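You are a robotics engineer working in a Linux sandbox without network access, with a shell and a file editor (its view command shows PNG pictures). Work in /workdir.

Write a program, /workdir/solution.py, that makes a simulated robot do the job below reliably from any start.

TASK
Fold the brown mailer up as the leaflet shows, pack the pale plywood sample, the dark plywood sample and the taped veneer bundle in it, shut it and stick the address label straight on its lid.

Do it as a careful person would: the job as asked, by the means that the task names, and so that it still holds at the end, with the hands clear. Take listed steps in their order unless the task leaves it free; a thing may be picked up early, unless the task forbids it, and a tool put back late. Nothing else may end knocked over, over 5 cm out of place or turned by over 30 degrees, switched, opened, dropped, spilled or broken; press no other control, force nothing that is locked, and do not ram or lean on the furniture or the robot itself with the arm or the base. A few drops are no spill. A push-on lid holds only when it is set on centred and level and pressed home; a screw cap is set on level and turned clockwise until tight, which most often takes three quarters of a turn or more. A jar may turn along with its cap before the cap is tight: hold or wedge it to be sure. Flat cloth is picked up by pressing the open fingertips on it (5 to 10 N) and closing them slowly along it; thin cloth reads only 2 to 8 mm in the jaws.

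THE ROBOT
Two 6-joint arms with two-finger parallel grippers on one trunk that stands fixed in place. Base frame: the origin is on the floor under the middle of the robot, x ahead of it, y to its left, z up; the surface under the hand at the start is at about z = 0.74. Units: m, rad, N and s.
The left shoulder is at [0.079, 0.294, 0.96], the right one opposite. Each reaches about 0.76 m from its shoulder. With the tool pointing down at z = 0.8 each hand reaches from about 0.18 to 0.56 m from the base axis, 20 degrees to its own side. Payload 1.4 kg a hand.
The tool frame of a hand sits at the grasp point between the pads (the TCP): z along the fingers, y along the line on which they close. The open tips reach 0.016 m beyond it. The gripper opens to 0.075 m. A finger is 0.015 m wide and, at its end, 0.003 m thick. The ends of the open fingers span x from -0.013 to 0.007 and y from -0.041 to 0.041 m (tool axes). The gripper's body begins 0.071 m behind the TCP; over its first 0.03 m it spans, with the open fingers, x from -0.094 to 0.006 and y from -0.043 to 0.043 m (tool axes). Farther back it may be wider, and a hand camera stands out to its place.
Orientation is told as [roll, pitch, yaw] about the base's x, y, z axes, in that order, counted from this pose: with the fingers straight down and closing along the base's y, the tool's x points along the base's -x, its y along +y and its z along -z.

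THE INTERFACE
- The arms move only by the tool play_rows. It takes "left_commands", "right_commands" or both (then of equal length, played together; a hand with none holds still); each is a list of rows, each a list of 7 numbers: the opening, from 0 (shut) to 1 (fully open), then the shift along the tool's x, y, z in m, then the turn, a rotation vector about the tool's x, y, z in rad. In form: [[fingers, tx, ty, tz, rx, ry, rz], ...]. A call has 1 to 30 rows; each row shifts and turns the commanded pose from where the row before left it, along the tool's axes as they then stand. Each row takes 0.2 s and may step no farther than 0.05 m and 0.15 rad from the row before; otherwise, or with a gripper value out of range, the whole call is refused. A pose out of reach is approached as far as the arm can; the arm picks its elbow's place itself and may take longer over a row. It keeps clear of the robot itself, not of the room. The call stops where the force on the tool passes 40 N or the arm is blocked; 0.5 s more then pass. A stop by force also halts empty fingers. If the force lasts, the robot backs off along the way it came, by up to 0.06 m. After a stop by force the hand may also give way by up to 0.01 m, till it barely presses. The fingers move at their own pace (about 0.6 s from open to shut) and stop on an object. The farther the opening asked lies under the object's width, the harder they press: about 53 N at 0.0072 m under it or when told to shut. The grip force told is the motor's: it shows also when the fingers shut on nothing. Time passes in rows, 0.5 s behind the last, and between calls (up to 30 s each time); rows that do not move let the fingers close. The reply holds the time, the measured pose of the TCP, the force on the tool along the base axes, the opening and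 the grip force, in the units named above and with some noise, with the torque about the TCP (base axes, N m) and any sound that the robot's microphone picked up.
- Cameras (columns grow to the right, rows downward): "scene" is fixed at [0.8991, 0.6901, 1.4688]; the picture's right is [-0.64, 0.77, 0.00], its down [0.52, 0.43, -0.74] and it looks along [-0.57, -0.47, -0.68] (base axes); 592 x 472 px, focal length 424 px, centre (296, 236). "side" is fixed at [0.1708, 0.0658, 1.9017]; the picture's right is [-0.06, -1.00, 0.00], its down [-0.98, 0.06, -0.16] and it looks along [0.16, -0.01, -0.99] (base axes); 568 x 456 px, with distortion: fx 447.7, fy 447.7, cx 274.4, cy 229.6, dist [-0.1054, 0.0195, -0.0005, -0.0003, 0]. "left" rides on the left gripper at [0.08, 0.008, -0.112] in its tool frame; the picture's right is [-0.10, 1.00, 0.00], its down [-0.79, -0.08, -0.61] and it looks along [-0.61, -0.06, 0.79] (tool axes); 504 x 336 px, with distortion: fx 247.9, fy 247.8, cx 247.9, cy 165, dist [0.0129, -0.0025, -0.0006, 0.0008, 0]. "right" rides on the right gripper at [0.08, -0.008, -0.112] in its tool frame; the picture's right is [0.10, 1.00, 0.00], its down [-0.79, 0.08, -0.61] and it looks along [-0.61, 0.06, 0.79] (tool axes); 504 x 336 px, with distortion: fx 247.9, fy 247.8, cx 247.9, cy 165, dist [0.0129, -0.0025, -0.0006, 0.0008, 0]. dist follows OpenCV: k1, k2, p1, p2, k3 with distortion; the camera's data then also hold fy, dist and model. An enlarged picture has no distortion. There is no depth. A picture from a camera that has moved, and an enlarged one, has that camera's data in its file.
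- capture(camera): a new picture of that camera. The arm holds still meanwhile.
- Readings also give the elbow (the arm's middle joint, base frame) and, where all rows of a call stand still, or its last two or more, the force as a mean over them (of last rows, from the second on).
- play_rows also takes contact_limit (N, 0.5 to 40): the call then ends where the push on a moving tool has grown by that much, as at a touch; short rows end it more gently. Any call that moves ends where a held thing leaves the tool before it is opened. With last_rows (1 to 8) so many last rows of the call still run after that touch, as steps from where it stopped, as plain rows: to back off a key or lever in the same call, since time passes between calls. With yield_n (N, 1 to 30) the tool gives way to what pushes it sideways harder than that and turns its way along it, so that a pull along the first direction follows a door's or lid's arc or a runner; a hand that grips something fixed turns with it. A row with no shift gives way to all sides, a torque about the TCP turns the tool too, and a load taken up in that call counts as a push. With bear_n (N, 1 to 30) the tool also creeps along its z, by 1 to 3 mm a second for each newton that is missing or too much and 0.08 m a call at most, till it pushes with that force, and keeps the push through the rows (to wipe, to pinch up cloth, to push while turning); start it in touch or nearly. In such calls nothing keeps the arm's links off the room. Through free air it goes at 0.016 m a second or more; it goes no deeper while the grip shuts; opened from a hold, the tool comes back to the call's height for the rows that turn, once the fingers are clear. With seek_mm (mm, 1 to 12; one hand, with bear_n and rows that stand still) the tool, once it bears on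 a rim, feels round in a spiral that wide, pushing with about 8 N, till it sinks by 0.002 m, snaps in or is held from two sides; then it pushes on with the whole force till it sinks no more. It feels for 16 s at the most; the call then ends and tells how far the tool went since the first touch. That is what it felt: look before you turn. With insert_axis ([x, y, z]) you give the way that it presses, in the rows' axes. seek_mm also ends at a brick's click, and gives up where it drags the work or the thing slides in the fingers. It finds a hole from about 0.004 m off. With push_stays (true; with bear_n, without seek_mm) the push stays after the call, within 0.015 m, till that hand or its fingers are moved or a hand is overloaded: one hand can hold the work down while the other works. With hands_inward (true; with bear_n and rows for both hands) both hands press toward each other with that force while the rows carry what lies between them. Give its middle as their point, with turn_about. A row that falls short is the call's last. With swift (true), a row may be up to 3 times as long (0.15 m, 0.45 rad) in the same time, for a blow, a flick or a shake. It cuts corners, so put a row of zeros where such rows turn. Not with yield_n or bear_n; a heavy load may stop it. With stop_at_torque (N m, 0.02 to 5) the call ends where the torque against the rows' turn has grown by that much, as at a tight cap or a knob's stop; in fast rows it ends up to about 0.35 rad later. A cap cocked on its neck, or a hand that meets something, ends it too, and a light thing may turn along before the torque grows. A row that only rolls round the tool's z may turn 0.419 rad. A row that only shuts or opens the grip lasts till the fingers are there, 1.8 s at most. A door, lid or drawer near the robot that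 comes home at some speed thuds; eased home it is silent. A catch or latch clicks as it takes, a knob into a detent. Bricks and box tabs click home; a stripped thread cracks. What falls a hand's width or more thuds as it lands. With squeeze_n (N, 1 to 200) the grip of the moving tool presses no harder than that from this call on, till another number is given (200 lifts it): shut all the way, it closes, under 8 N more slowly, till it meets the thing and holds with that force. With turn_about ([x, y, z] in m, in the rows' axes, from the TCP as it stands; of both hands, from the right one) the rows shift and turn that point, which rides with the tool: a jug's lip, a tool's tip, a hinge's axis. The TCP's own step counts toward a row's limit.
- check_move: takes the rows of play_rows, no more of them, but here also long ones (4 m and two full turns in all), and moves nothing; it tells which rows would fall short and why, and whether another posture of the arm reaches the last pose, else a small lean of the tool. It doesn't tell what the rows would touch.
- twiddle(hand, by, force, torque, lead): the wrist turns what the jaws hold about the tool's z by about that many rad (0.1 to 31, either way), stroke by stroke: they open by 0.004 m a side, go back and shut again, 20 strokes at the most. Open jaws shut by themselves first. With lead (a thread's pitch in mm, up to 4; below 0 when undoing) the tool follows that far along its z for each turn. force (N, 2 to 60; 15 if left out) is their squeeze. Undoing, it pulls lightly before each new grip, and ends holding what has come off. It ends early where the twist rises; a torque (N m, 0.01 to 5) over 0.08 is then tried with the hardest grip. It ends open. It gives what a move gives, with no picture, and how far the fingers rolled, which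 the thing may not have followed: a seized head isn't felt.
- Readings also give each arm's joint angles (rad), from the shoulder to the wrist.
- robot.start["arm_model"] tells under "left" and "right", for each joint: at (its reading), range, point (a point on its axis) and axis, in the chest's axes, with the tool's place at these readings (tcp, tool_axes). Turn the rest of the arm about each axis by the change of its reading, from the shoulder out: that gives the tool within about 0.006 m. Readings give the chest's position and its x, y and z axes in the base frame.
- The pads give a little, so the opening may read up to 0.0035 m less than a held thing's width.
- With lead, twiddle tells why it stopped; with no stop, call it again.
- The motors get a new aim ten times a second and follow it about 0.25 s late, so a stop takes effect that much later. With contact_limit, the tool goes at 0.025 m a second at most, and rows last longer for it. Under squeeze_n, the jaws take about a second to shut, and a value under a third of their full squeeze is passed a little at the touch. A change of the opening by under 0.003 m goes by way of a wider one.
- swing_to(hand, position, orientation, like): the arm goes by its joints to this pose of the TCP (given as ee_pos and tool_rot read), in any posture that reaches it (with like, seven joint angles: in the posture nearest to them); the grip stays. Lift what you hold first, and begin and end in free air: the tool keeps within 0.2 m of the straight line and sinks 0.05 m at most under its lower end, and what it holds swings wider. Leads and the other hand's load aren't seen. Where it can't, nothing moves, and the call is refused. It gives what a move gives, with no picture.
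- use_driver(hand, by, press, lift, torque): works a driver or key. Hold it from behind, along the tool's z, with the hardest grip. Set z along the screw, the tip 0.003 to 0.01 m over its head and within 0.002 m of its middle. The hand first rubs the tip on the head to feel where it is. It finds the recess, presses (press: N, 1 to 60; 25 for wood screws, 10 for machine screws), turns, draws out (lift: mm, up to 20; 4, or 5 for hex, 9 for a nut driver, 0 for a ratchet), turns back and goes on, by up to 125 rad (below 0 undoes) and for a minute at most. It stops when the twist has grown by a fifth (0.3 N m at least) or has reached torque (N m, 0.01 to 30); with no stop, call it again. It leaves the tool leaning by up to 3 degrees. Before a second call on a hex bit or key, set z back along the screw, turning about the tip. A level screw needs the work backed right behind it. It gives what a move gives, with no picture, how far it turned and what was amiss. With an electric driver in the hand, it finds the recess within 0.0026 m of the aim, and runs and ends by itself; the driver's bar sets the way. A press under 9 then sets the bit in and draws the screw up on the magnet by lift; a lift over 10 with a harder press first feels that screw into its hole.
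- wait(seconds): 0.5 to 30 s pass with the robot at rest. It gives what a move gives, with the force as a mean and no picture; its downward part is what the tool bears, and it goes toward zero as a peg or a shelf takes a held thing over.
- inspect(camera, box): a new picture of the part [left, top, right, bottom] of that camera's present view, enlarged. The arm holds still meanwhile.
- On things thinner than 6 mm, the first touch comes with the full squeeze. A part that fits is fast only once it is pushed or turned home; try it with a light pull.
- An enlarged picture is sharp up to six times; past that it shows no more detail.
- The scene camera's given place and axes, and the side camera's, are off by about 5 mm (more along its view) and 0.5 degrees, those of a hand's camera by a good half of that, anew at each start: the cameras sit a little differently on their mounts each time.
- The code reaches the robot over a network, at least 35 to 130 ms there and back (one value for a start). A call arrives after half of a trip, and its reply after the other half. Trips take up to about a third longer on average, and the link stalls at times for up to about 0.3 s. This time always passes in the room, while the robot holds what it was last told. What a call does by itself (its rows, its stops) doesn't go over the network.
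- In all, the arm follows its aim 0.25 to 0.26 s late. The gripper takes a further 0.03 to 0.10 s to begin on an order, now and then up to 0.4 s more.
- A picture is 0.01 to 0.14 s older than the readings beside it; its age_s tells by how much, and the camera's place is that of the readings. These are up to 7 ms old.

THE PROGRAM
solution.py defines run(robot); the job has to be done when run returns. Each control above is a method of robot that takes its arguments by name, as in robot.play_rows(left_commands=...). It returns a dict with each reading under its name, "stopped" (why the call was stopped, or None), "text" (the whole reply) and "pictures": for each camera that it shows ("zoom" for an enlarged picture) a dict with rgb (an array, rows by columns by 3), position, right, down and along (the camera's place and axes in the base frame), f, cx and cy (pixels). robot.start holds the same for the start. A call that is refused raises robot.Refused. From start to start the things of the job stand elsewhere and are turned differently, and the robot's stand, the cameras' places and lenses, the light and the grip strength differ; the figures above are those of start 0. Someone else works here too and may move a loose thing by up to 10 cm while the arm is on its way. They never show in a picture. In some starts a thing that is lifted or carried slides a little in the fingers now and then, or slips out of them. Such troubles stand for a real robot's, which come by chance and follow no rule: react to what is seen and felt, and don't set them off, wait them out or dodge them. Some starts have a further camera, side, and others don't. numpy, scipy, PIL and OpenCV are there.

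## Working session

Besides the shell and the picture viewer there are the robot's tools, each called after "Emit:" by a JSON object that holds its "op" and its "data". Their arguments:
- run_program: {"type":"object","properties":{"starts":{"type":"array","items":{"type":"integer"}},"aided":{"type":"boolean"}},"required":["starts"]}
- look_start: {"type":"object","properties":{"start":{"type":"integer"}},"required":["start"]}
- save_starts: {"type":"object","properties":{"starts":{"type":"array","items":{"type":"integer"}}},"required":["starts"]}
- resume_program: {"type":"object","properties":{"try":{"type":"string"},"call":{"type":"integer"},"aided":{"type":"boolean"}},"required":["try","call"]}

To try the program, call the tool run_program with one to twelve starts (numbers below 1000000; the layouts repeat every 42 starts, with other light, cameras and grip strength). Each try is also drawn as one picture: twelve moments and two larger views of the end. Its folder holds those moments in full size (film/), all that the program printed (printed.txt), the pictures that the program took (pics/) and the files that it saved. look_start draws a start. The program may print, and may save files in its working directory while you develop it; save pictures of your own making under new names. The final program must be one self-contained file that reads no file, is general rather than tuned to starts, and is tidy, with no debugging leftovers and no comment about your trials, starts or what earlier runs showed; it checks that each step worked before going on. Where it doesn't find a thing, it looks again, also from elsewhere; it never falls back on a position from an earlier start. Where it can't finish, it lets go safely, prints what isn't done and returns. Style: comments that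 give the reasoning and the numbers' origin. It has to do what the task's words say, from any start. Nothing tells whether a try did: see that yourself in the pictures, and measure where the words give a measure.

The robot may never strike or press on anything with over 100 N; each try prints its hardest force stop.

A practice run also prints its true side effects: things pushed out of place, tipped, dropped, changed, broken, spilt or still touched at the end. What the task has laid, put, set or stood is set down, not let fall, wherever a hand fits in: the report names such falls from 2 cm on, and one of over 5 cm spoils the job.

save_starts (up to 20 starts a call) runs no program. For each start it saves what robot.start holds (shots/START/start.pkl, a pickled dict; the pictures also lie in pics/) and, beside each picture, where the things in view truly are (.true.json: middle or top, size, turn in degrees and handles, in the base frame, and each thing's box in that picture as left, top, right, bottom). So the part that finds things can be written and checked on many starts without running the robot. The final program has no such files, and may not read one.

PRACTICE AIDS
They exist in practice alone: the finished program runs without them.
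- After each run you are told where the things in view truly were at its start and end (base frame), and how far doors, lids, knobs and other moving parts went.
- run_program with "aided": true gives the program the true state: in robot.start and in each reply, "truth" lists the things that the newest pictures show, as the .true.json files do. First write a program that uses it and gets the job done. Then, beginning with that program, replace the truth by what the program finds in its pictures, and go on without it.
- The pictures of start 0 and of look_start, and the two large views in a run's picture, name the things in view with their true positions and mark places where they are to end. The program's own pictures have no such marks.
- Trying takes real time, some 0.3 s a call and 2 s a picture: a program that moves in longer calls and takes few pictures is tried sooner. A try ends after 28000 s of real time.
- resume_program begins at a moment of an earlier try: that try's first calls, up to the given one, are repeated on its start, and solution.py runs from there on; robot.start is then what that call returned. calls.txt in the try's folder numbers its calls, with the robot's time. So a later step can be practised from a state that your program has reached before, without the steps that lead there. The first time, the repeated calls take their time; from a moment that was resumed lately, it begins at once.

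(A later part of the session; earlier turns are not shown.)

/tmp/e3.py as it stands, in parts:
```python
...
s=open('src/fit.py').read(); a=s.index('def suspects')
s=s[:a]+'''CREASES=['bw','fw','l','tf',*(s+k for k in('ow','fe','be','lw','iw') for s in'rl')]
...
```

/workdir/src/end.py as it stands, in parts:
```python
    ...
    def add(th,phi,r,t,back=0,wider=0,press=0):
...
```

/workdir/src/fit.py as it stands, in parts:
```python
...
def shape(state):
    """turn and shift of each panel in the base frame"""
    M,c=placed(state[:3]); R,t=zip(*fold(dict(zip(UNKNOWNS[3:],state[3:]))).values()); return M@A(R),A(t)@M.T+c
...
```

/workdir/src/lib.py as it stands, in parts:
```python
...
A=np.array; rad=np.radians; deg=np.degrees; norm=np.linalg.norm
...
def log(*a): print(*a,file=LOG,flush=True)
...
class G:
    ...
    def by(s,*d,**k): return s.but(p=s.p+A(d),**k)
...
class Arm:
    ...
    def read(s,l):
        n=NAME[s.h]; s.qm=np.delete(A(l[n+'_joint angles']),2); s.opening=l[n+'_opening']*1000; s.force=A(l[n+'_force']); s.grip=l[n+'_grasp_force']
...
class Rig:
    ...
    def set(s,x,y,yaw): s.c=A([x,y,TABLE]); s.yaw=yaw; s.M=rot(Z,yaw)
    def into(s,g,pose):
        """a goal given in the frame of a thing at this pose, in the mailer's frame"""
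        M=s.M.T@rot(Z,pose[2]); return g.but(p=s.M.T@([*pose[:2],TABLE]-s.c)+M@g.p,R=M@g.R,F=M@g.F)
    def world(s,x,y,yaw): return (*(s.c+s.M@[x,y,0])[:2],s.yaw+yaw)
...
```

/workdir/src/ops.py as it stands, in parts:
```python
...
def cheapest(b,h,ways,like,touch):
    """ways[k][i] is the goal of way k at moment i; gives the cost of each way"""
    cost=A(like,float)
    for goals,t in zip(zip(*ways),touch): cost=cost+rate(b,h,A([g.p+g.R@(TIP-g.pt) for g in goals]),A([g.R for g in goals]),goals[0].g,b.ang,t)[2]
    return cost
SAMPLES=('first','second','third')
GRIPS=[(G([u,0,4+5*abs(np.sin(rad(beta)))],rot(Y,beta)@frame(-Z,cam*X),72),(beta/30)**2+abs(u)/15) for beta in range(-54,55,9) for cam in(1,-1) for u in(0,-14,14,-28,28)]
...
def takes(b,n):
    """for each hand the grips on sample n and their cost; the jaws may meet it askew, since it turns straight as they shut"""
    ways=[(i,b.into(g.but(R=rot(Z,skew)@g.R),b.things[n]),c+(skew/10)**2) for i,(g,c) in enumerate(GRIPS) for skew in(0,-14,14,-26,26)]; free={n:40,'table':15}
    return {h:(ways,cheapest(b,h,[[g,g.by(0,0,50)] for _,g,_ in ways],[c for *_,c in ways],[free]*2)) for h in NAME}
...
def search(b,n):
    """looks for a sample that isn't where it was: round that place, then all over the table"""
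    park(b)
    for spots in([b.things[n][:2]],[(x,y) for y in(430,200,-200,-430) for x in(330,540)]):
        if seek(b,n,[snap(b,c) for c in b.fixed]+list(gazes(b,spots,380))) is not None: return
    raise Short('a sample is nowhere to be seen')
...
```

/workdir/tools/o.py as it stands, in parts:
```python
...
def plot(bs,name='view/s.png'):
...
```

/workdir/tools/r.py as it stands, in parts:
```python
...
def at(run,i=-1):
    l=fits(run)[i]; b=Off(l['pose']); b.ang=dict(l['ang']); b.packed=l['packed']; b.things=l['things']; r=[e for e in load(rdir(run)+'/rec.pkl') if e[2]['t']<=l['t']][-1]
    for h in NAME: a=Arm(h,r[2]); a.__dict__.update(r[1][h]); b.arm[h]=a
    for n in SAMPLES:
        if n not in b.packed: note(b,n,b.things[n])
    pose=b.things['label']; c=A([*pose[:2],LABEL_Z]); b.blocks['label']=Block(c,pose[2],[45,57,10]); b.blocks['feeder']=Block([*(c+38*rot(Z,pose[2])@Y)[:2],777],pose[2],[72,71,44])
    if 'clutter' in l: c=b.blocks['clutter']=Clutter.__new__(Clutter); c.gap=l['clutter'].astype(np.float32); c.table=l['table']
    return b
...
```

View /workdir/view/s.png

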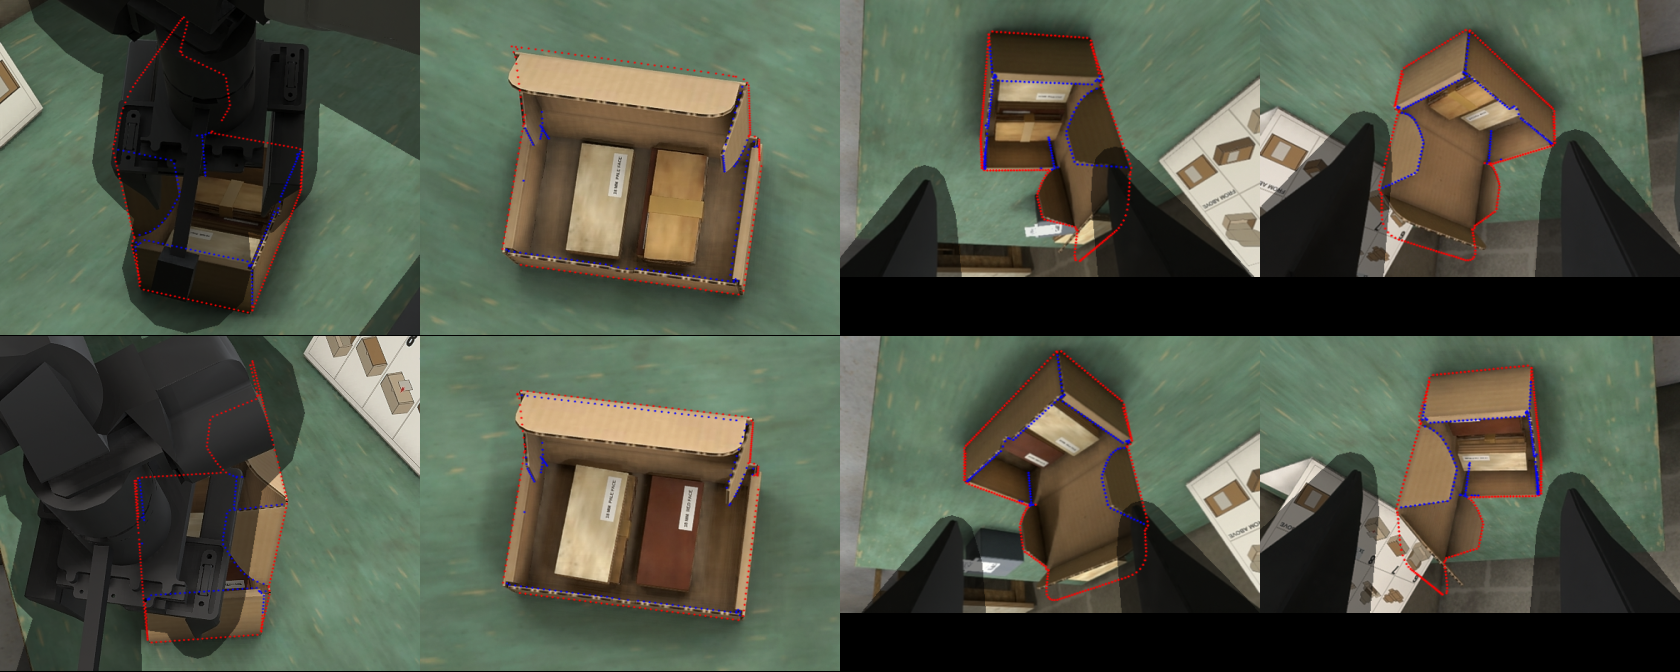

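```bash
cd /workdir; python3 - <<'E'
import re,glob,collections
c=collections.defaultdict(list)
for f in sorted(glob.glob('runs/06[78]*/log.txt')):
    seen=set()
    for l in open(f):
        if l.startswith('ANG'):
            for k,v in re.findall(r'([a-z]+)([+-]\d+)',l.partition(']')[2].partition('] ')[2]):
                if abs(int(v))>7 and (k,round(int(v)/8)) not in seen: c[k].append(f[14:17]+':'+v); seen.add((k,round(int(v)/8)))
for k,v in c.items(): print(k,*v)
E
echo; sed -n '/STEP shut the lid/,$p' runs/068_start265/log.txt | grep -v "there" | cut -c1-150 | head -48; echo; sed -n '/STEP stick/,$p' runs/068_start260/log.txt | cut -c1-170 | head -20
```

```text
l 228:-33 265:-11
tf 228:-86 228:+24 252:+39 253:+38 253:+36 257:+21 259:+37 260:+38 260:+34 260:+44 262:+12 262:+11 263:-29 263:-43 264:-30 264:-43 264:-45
llw 228:+29
lfe 257:-11
rlw 262:-8
rfe 264:+34

STEP shut the lid 1375.5
cost l 4.8
plan close 3.3 right [ 35.   65.9 174.1] [-0.5  0.  -0.9] [55, 55, 59, 60, 54, 47, 49, 48, 47, 47, 45, 41, 44, 48, 75, 75, 75, 75, 75]
at 1383.8 R[41 108 225] d[2 1 -1] F[-1 1 1] o55 box[4 2 1]0/0 
close0 1385.3 R[42 93 203] d[7 -3 -5] F[-1 2 2] o59 l=8 tf=65
close1 1386.7 R[41 78 185] d[6 -4 -6] F[-2 4 4] o60 l=14 tf=85
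close2 1388.6 R[42 73 174] d[7 7 0] F[0 1 4] o55 tf=106
close2 1389.4 R[40 71 173] d[5 5 -1] F[1 1 4] o55 
close3 1390.6 R[36 54 163] d[1 7 3] F[0 3 4] o47 box[3 2 1]0/0 tf=112
close4 1393.1 R[29 23 144] d[-6 -2 4] F[1 -1 2] o47 box[3 2 1]-1/0 l=34 tf=106
close5 1394.8 R[29 5 132] d[-6 -4 0] F[-1 0 3] o48 box[3 1 1]-1/0 l=47
close6 1396.9 R[31 -10 118] d[-4 -8 -4] F[1 0 1] o46 box[2 3 1]0/0 bw=86 l=61 tf=97
close6 1398.4 R[34 -9 118] d[-1 -7 -4] F[-2 1 0] o48 box[3 5 1]0/0 tf=91
close7 1399.4 R[34 -13 108] d[0 -4 -5] F[0 -1 3] o47 box[3 9 1]1/0 l=69 tf=89
close8 1401.0 R[36 -16 101] d[1 0 -3] F[-1 -2 3] o45 box[4 15 1]2/0 l=74 tf=85
close9 1402.0 R[36 -23 95] d[1 1 -3] F[0 0 2] o41 box[3 17 1]3/0 l=78 tf=80
close10 1403.9 R[35 -25 91] d[1 -4 -4] F[0 0 1] o44 l=81 tf=62
close11 1405.3 R[35 -21 94] d[1 -4 -3] F[1 -1 1] o48 
close12 1406.3 R[35 -12 93] d[-1 2 1] F[-1 2 2] o75 box[3 18 1]3/0 
close13 1407.1 R[36 -13 87] d[1 2 0] F[1 0 2] o75 
close14 1408.1 R[36 -14 80] d[1 1 1] F[-1 1 2] o75 l=86 tf=59
close15 1409.1 R[35 -13 76] d[0 2 5] F[1 -1 5] o75 l=88 tf=49
close15 1409.9 R[35 -12 76] d[0 3 5] F[2 0 6] o75 
close15 1410.7 R[35 -13 75] d[0 2 4] F[5 -1 7] o75 tf=46
press 1411.7 R[34 -15 75] d[1 0 0] F[-2 0 8] o75 tf=42
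pressed 1427.3 L[-309 -147 299] d[-2 0 -1] F[0 -1 0] o75 R[34 -15 75] d[1 0 0] F[-2 0 8] o75 tf=40
off 1430.1 R[54 -15 114] d[-3 3 5] F[0 -2 0] o74 box[4 16 1]3/0 l=67 tf=50
ANG 1435.9 q0.87 [ 433.   27. -101.] fw=87 bw=87 l=56 tf=50  err[-1.7  3.6  0. ] l-11
STEP shut the lid 1435.9
cost l inf
RETRY the arms find no way
ANG 1435.9 q0.89 [ 433.   26. -101.] fw=88 bw=87 l=56 tf=49 rlw=103 llw=93  err[-2.   3.3  0. ] l-11
STEP shut the lid 1435.9
cost l inf
RETRY the arms find no way
ANG 1435.9 q0.89 [ 433.   26. -101.] fw=90 bw=87 l=56 tf=49 rlw=103 llw=93  err[-1.9  3.3  0. ] l-11
FAIL shut the lid [1, 1, 1, 1, 1, 1, 1, 1, 1, 1, 1, 1, 2, 1, 1, 1, 1, 3] 106

STEP stick the label 1177.3
cost label 0
LABEL [ 672.5 -274.1 -122.7] 1.9160037 0.8260869565037808
plan label 4.7 [ 0.3  0.7 -0.6] [ 0.3 -0.3 -0.9]
at 1191.8 R[299 171 77] d[2 -2 2] F[-1 -7 4] o28 box[9 -3 1]0/0 
held 1194.6 L[-296 -87 287] d[0 1 5] F[0 0 0] o75 R[297 178 89] d[0 5 13] F[-2 -4 4] 
peel 1196.0 R[297 168 91] d[0 2 1] F[0 2 -1] 
up 1197.6 R[290 152 125] d[4 2 0] F[0 4 -2] 
white 96 62
RETRY the label stayed on the feeder
ANG 1204.2 q0.90 [417.  -0. -79.] fw=88 bw=84 l=99 tf=115  err[0.9 9.9 0.5] tf+34
STEP stick the label 1204.2
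cost label 0
LABEL [ 721.3 -257.4 -191. ] 1.0133519 0.24999999999305558
RETRY no hand can bring the label to the lid
   fit tf 5 [8.7]
ANG 1212.3 q0.90 [417.  -0. -79.] fw=88 bw=84 l=99 tf=124  err[1.  9.8 0.5] tf+44
STEP stick the label 1212.3
cost label 0
LABEL [ 817.3  158.9 -183.3] 1.3829169 0.5999999999828572
```

```bash
cd /workdir; grep -n -A12 "STEP pack" runs/068_start258/log.txt | sed -n '/fir/,$p' | grep -v there | tail -32 | cut -c1-170 | head -14; echo; sed -n '/STEP pack/,$p' runs/068_start266/log.txt | cut -c1-150 | awk '!/there/||n++<6' | head -14; grep -E "^(FOUND|transfer|seek)" runs/068_start266/log.txt | cut -c1-200
```

```text
344-cost first 4.2
345-transfer first 4.2 right [ 325. -325.  162.] [ 0.1  0.4 -0.9] [ 0.   8.  27.3]
346-seek first [ 275.9 -335.9  159.2] 0.82
347-RETRY no hand can carry a sample to its place
348-ANG 1018.2 q0.94 [ 405.  100. -105.] fw=88 bw=84 rlw=99 llw=99  err[-0.6 -4.9 -0.4] 
349:STEP pack the samples 1018.2
350-cost first inf
--
423:STEP pack the samples 1018.2
424-cost first inf

STEP pack the samples 1109.2
cost first inf
  there [ 429.   -12.8 -103.9] [] inf
  there [429.    7.2 -73.9] [] inf
  there [ 429.    67.2 -103.9] [] inf
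  there [429.  -52.8 -73.9] [] inf
  there [429.   67.2 -73.9] [] inf
  there [ 429.   -72.8 -103.9] [] inf
RETRY the arms find no way
   fit bw 6 [-0.3]
ANG 1109.2 q0.92 [ 409.   27. -104.] fw=87 bw=84 rlw=102 llw=103  err[ 2.9 -1.8  0.2] 
STEP pack the samples 1109.2
cost first inf
RETRY the arms find no way
FOUND [(array([ 295., -390.,  174.]), np.float32(1.6532987)), (array([500., 390.,  90.]), np.float32(1.6469415)), (array([475., 195.,   0.]), np.float32(1.5999715))] [ 600. -345.  -85.] 1.4629377
transfer first 0.4 right [ 295. -390.  174.] [-0.1 -0.1 -1. ] [449.7 -63.5   4.8]
seek first [ 295.8 -392.4  176. ] 0.77
transfer third 0.0 left [475. 195.   0.] [ 0.  0. -1.] [-455.9  255.     4. ]
seek third [475.7 194.5   1.6] 0.98
```

```bash
cd /workdir; export OMP_NUM_THREADS=1; python3 - <<'E'
exec(open('/workdir/tools/r.py').read())
bs=[at('068/%d'%s) for s in(258,266,252,253,256,257,259,260)]; plot(bs)
for b in bs[:2]:
    print(b.c,b.yaw,b.packed,{k:round(v) for k,v in b.ang.items() if k in('l','tf','rlw','llw','bw','fw')},deg(b.arm[1].cal[:6]),deg(b.arm[-1].cal[:6]))
    for n in SAMPLES:
        if n in b.packed: continue
        print(n,b.things[n],{h:round(c.min(),1) for h,(w,c) in takes(b,n).items()})
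        for h,(w,c) in takes(b,n).items():
            ok=np.isfinite(c.reshape(len(GRIPS),-1).min(1))
            if not ok.any(): continue
            free={n:40,'table':15,'base':15}
            for x,z in((30,3),(-30,3)) if not b.packed else((30,21),(-30,21),(0,21)):
                cs=A([cheapest(b,h,[[g,g.by(0,0,35),g.by(0,0,100-g.p[2])] for g in [b.into(G_[0],b.world(x,8,90+t)).by(0,0,z,g=56) for G_ in GRIPS]],[0]*len(GRIPS),[free]*3) for t in(0,180)]).min(0)
                print('  ',h,x,'takes',ok.sum(),'puts',np.isfinite(cs).sum(),round(cs.min(),1),'both',(ok&np.isfinite(cs)).sum())
E
grep -h "^white" runs/068*/log.txt | tr '\n' ' '; for d in runs/068*; do grep -E "^close[2-9] " $d/log.txt | python3 -c "
import sys,re
l_=tf=0;o={}
for l in sys.stdin:
    m=re.search(r' l=(\d+)',l); l_=m.group(1) if m else l_; m=re.search(r'tf=(\d+)',l); tf=m.group(1) if m else tf
    d=re.search(r'd\[(.*?)\]',l).group(1).split(); o[l.split()[0]]=f'{l_}/{tf}({d[1]},{d[2]})'
print('$d'[-3:],*o.values())"; done
```

```text
[405.5 100.  740. ] -105.42277455088016 {'second': array([30.,  8.,  3.]), 'third': array([-30.,   8.,   3.])} {'fw': 88, 'bw': 84, 'l': -1, 'tf': 0, 'rlw': 99, 'llw': 99} [ 0.4  0.4 -0.1  2.3  0.4 -1. ] [-0.9  0.4 -0.4  0.1 -1.9  0.3]
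first [ 275.9 -335.9  159.2] {-1: np.float64(inf), 1: np.float64(0.1)}
   1 30 takes 30 puts 12 0.1 both 0
   1 -30 takes 30 puts 10 0.4 both 0
   1 0 takes 30 puts 34 0.0 both 0
[408.9  27.1 740. ] -103.8770547265286 {} {'fw': 87, 'bw': 84, 'l': -1, 'tf': 0, 'rlw': 103, 'llw': 103} [-0.2  0.4 -0.3 -2.1 -0.6  2.8] [-0.2  0.6 -0.3  0.1 -0.  -0.6]
first [ 380. -510.   60.] {-1: np.float64(inf), 1: np.float64(0.0)}
   1 30 takes 100 puts 0 inf both 0
   1 -30 takes 100 puts 0 inf both 0
second [500. 390.  90.] {-1: np.float64(0.0), 1: np.float64(inf)}
   -1 30 takes 99 puts 0 inf both 0
   -1 -30 takes 99 puts 0 inf both 0
third [380. 450.   0.] {-1: np.float64(0.0), 1: np.float64(inf)}
   -1 30 takes 54 puts 0 inf both 0
   -1 -30 takes 54 puts 0 inf both 0
white 105 36 white 126 55 white 59 26 white 119 40 white 121 52 white 96 62 white 126 56 252 0/108(5,-2) 16/110(3,4) 32/108(0,6) 52/100(-7,-3) 61/100(-3,-4) 68/100(1,-3) 75/98(0,-4) 79/94(0,-4)
253 0/105(7,1) 21/108(-1,1) 34/108(3,6) 56/97(-6,-5) 66/91(-6,-7) 70/91(-2,-2) 70/94(6,10) 85/91(-2,-9)
256 0/109(4,-3) 0/111(4,3) 32/106(0,5) 51/101(-7,-2) 62/95(-4,-6) 66/95(0,-1) 71/95(3,1) 74/95(4,3)
257 0/108(6,-2) 20/108(1,3) 41/100(-5,1) 54/100(-4,-3) 62/98(-3,-2) 70/95(-2,-4) 74/95(3,0) 77/95(4,1)
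258
259 16/104(7,0) 16/110(5,3) 37/104(0,3) 56/98(-5,-6) 63/98(-3,-3) 69/96(-2,-2) 76/96(-1,-4) 80/94(2,-3)
260 0/106(7,0) 0/113(6,3) 29/113(6,5) 47/107(-3,-1) 60/107(-3,-4) 70/101(-4,-7) 76/96(-2,-6) 79/96(1,-4)
262 0/104(7,2) 24/107(-1,1) 36/107(1,4) 53/101(-4,-3) 64/98(-5,-6) 73/98(-3,-9) 76/93(2,-2) 78/93(2,2)
263
264
265 0/106(5,-1) 0/112(7,3) 34/106(-2,4) 47/106(-4,0) 61/91(-7,-4) 69/89(-4,-5) 74/85(0,-3) 78/80(1,-3)
266
```

View /workdir/view/s.png

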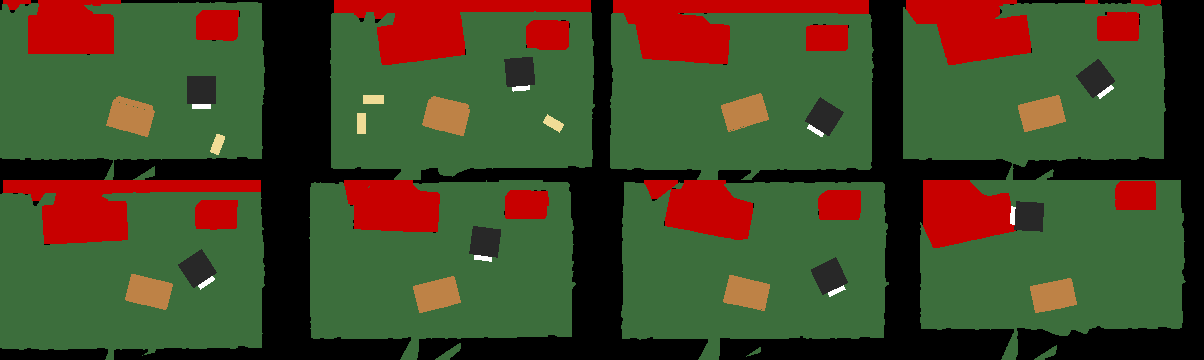

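View /workdir/view/leaf.png

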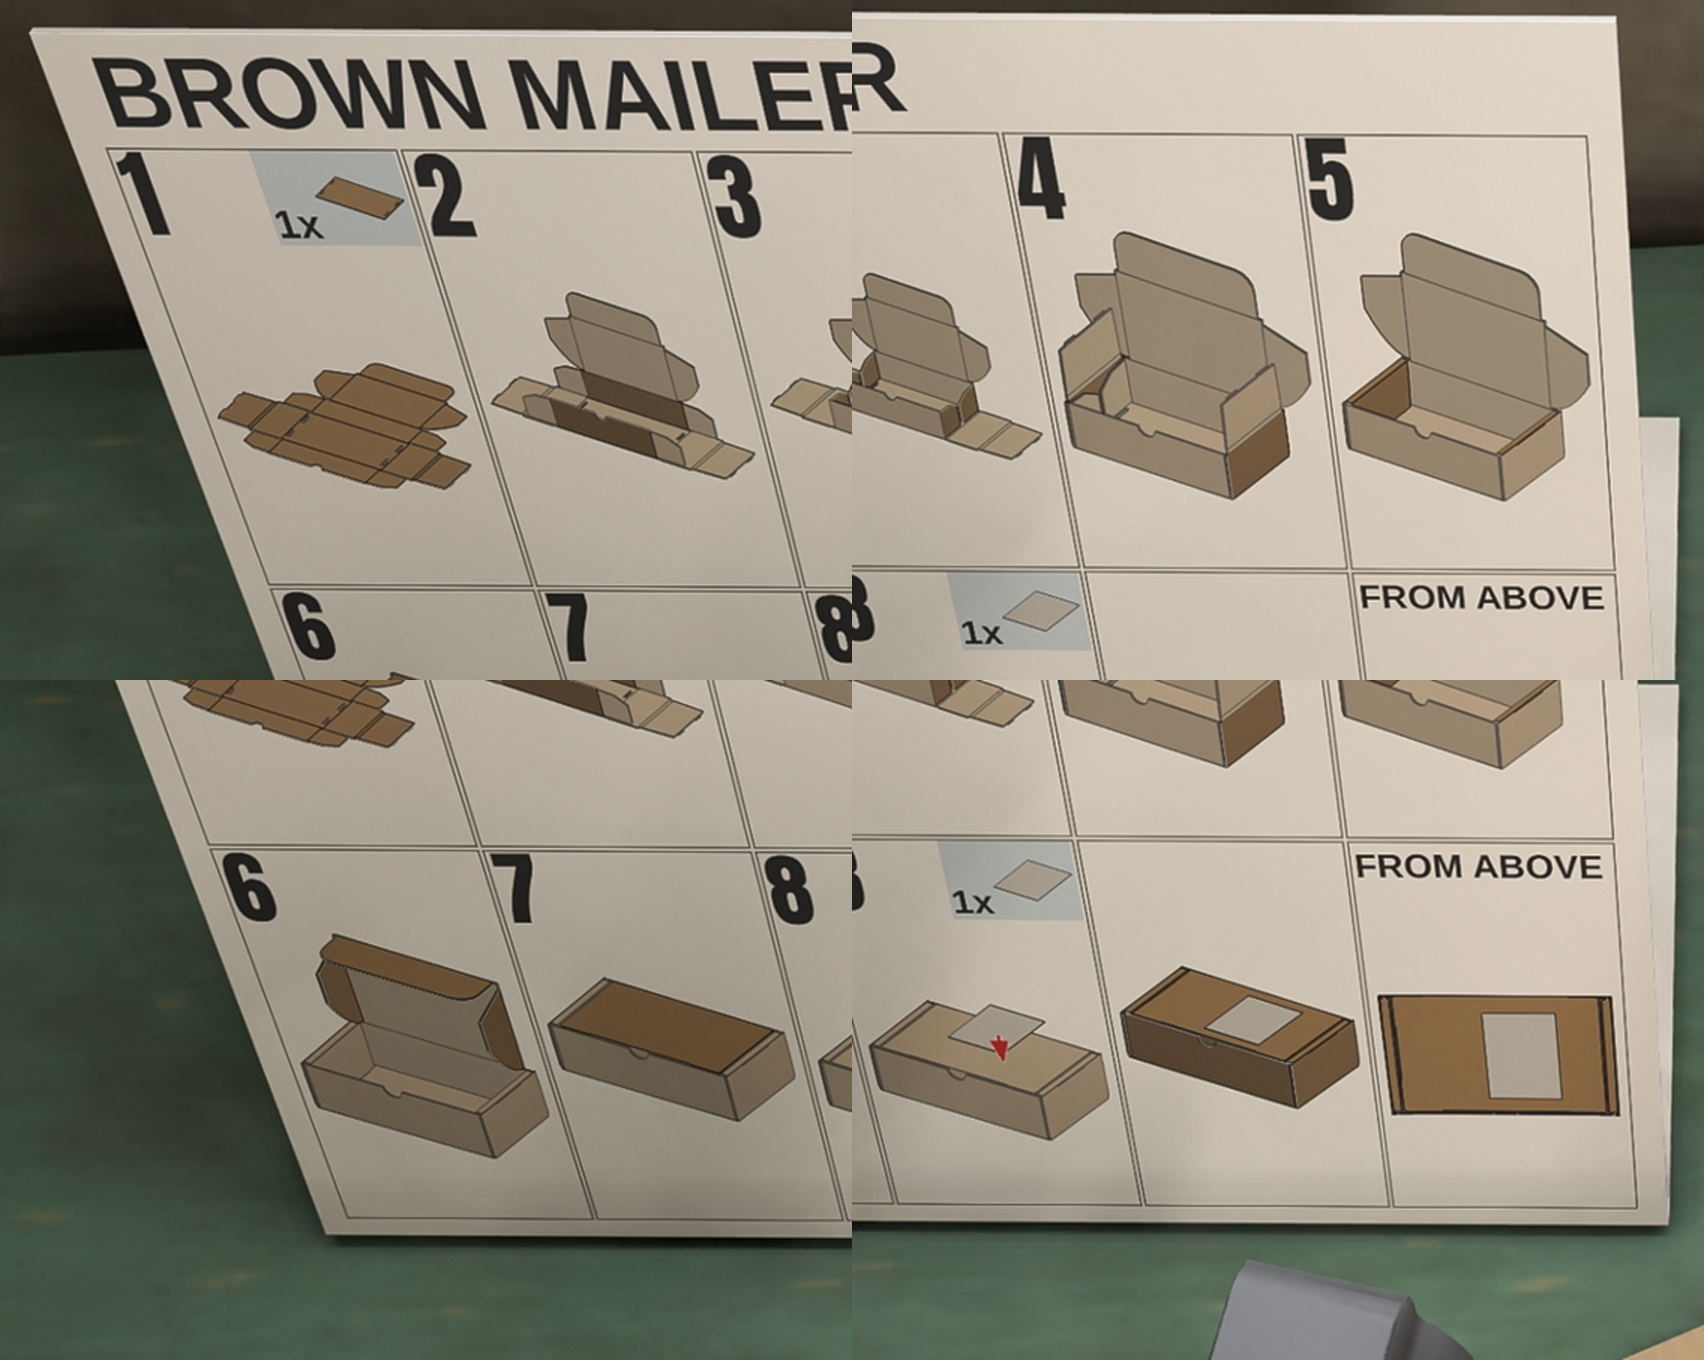

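```bash
cd /workdir; ls runs/068_start260/pics | tail -60 | grep png | tr '\n' ' '; grep -n -B3 -A3 " 119[0-9]\| 120[0-4]" runs/068_start260/calls.txt | grep -i -E "inspect|capture" | head
```

```text
638_right.png 651_zoom.png 652_zoom.png 653_zoom.png 654_zoom.png 671_zoom.png 672_zoom.png 673_zoom.png 674_zoom.png 706_zoom.png 707_zoom.png 708_zoom.png 709_zoom.png 711_right.png 719_zoom.png 720_zoom.png 722_zoom.png 723_zoom.png 724_zoom.png 725_zoom.png 727_right.png 729_zoom.png 730_zoom.png 731_zoom.png 732_zoom.png 734_right.png 736_zoom.png 737_zoom.png 738_zoom.png 739_zoom.png 655-655 1181.8 s capture
662:662 1197.7 s inspect
663:663 1197.8 s inspect
665:665 1204.3 s inspect
666:666 1204.4 s inspect
667:667 1204.5 s inspect
668:668 1204.6 s inspect
670-670 1208.5 s capture
```

```bash
cd /workdir; export OMP_NUM_THREADS=1; python3 - <<'E'
import cv2,glob,numpy as np,re
def fitim(f,w=330,h=260):
    im=cv2.imread(f); s=min(w/im.shape[1],h/im.shape[0]); im=cv2.resize(im,None,fx=s,fy=s,interpolation=cv2.INTER_AREA); return cv2.copyMakeBorder(im,0,h-im.shape[0],0,w-im.shape[1],0)
rows=[]
for s in(260,252,256):
    F=sorted(glob.glob(f'runs/068_start{s}/pics/*.png')); 
    i=[k for k,f in enumerate(F) if f.endswith('right.png')]; i=i[-3] if s==260 else i[-1]
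    rows.append(np.hstack([fitim(f) for f in F[i:i+3]+[F[i+4],F[i+6]]]))
cv2.imwrite('view/s.png',np.vstack(rows))
E
for s in 252 253 256 257 259 262; do grep -E "^(LABEL|plan label)" runs/068_start$s/log.txt | tr '\n' ' ' | cut -c1-150; echo; done; sed -n '/STEP stick/,$p' runs/068_start252/log.txt | cut -c1-150 | head -14
```

```text
LABEL [ 381.8 -339.1 -122.4] 1.7552841 0.9302325581179016 plan label 4.7 [ 0.6  0.4 -0.7] [ 0.1 -0.2 -1. ] 

LABEL [ 574.2 -233.6  -53. ] 1.49571 0.7499999999829546 plan label 2.6 [-0.6  0.7 -0.4] [ 0.  0. -1.] 

LABEL [ 521.8 -255.6  -56.4] 1.6072541 0.6888888888735804 plan label 4.6 [-0.5  0.7 -0.6] [ 0.2 -0.1 -1. ] 

LABEL [ 650.9 -163.9  -97.6] 1.7564441 0.8863636363434918 plan label 3.0 [ 0.   0.8 -0.6] [ 0.1 -0.2 -1. ] 

LABEL [ 482.1 -400.5  -64.3] 1.5297725 0.9333333333125927 plan label 6.6 [-0.3  0.8 -0.6] [-0.1  0.2 -1. ] 

LABEL [ 472.2 -253.9  -61.3] 1.5470464 0.7045454545294422 plan label 2.9 [-0.5  0.8 -0.4] [ 0.1  0.2 -1. ] 

STEP stick the label 1280.7
cost label 0
LABEL [ 381.8 -339.1 -122.4] 1.7552841 0.9302325581179016
plan label 4.7 [ 0.6  0.4 -0.7] [ 0.1 -0.2 -1. ]
at 1288.2 R[323 -181 76] d[3 -1 0] F[-1 -2 1] o28 box[7 0 1]0/0 
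held 1290.8 L[-268 -87 282] d[0 0 0] F[1 0 -1] o75 R[325 -174 87] d[6 6 11] F[-5 -2 7] 
peel 1292.1 R[320 -184 93] d[4 1 4] F[1 0 -1] 
up 1293.7 R[304 -191 127] d[2 0 2] F[0 1 -2] 
white 105 36
arc 1300.7 R[22 -34 75] d[3 0 6] F[-1 -1 3] 
hold 1308.5 L[20 21 69] d[0 -1 1] F[2 2 11] o40 
off 1313.5 R[23 -72 71] d[3 0 -1] F[0 1 0] o10 
off 1321.1 R[21 -76 111] d[1 1 2] F[0 0 -1] o40 
plan smooth 0.5346769270320635 left [ 0.1  0.2 -1. ]
```

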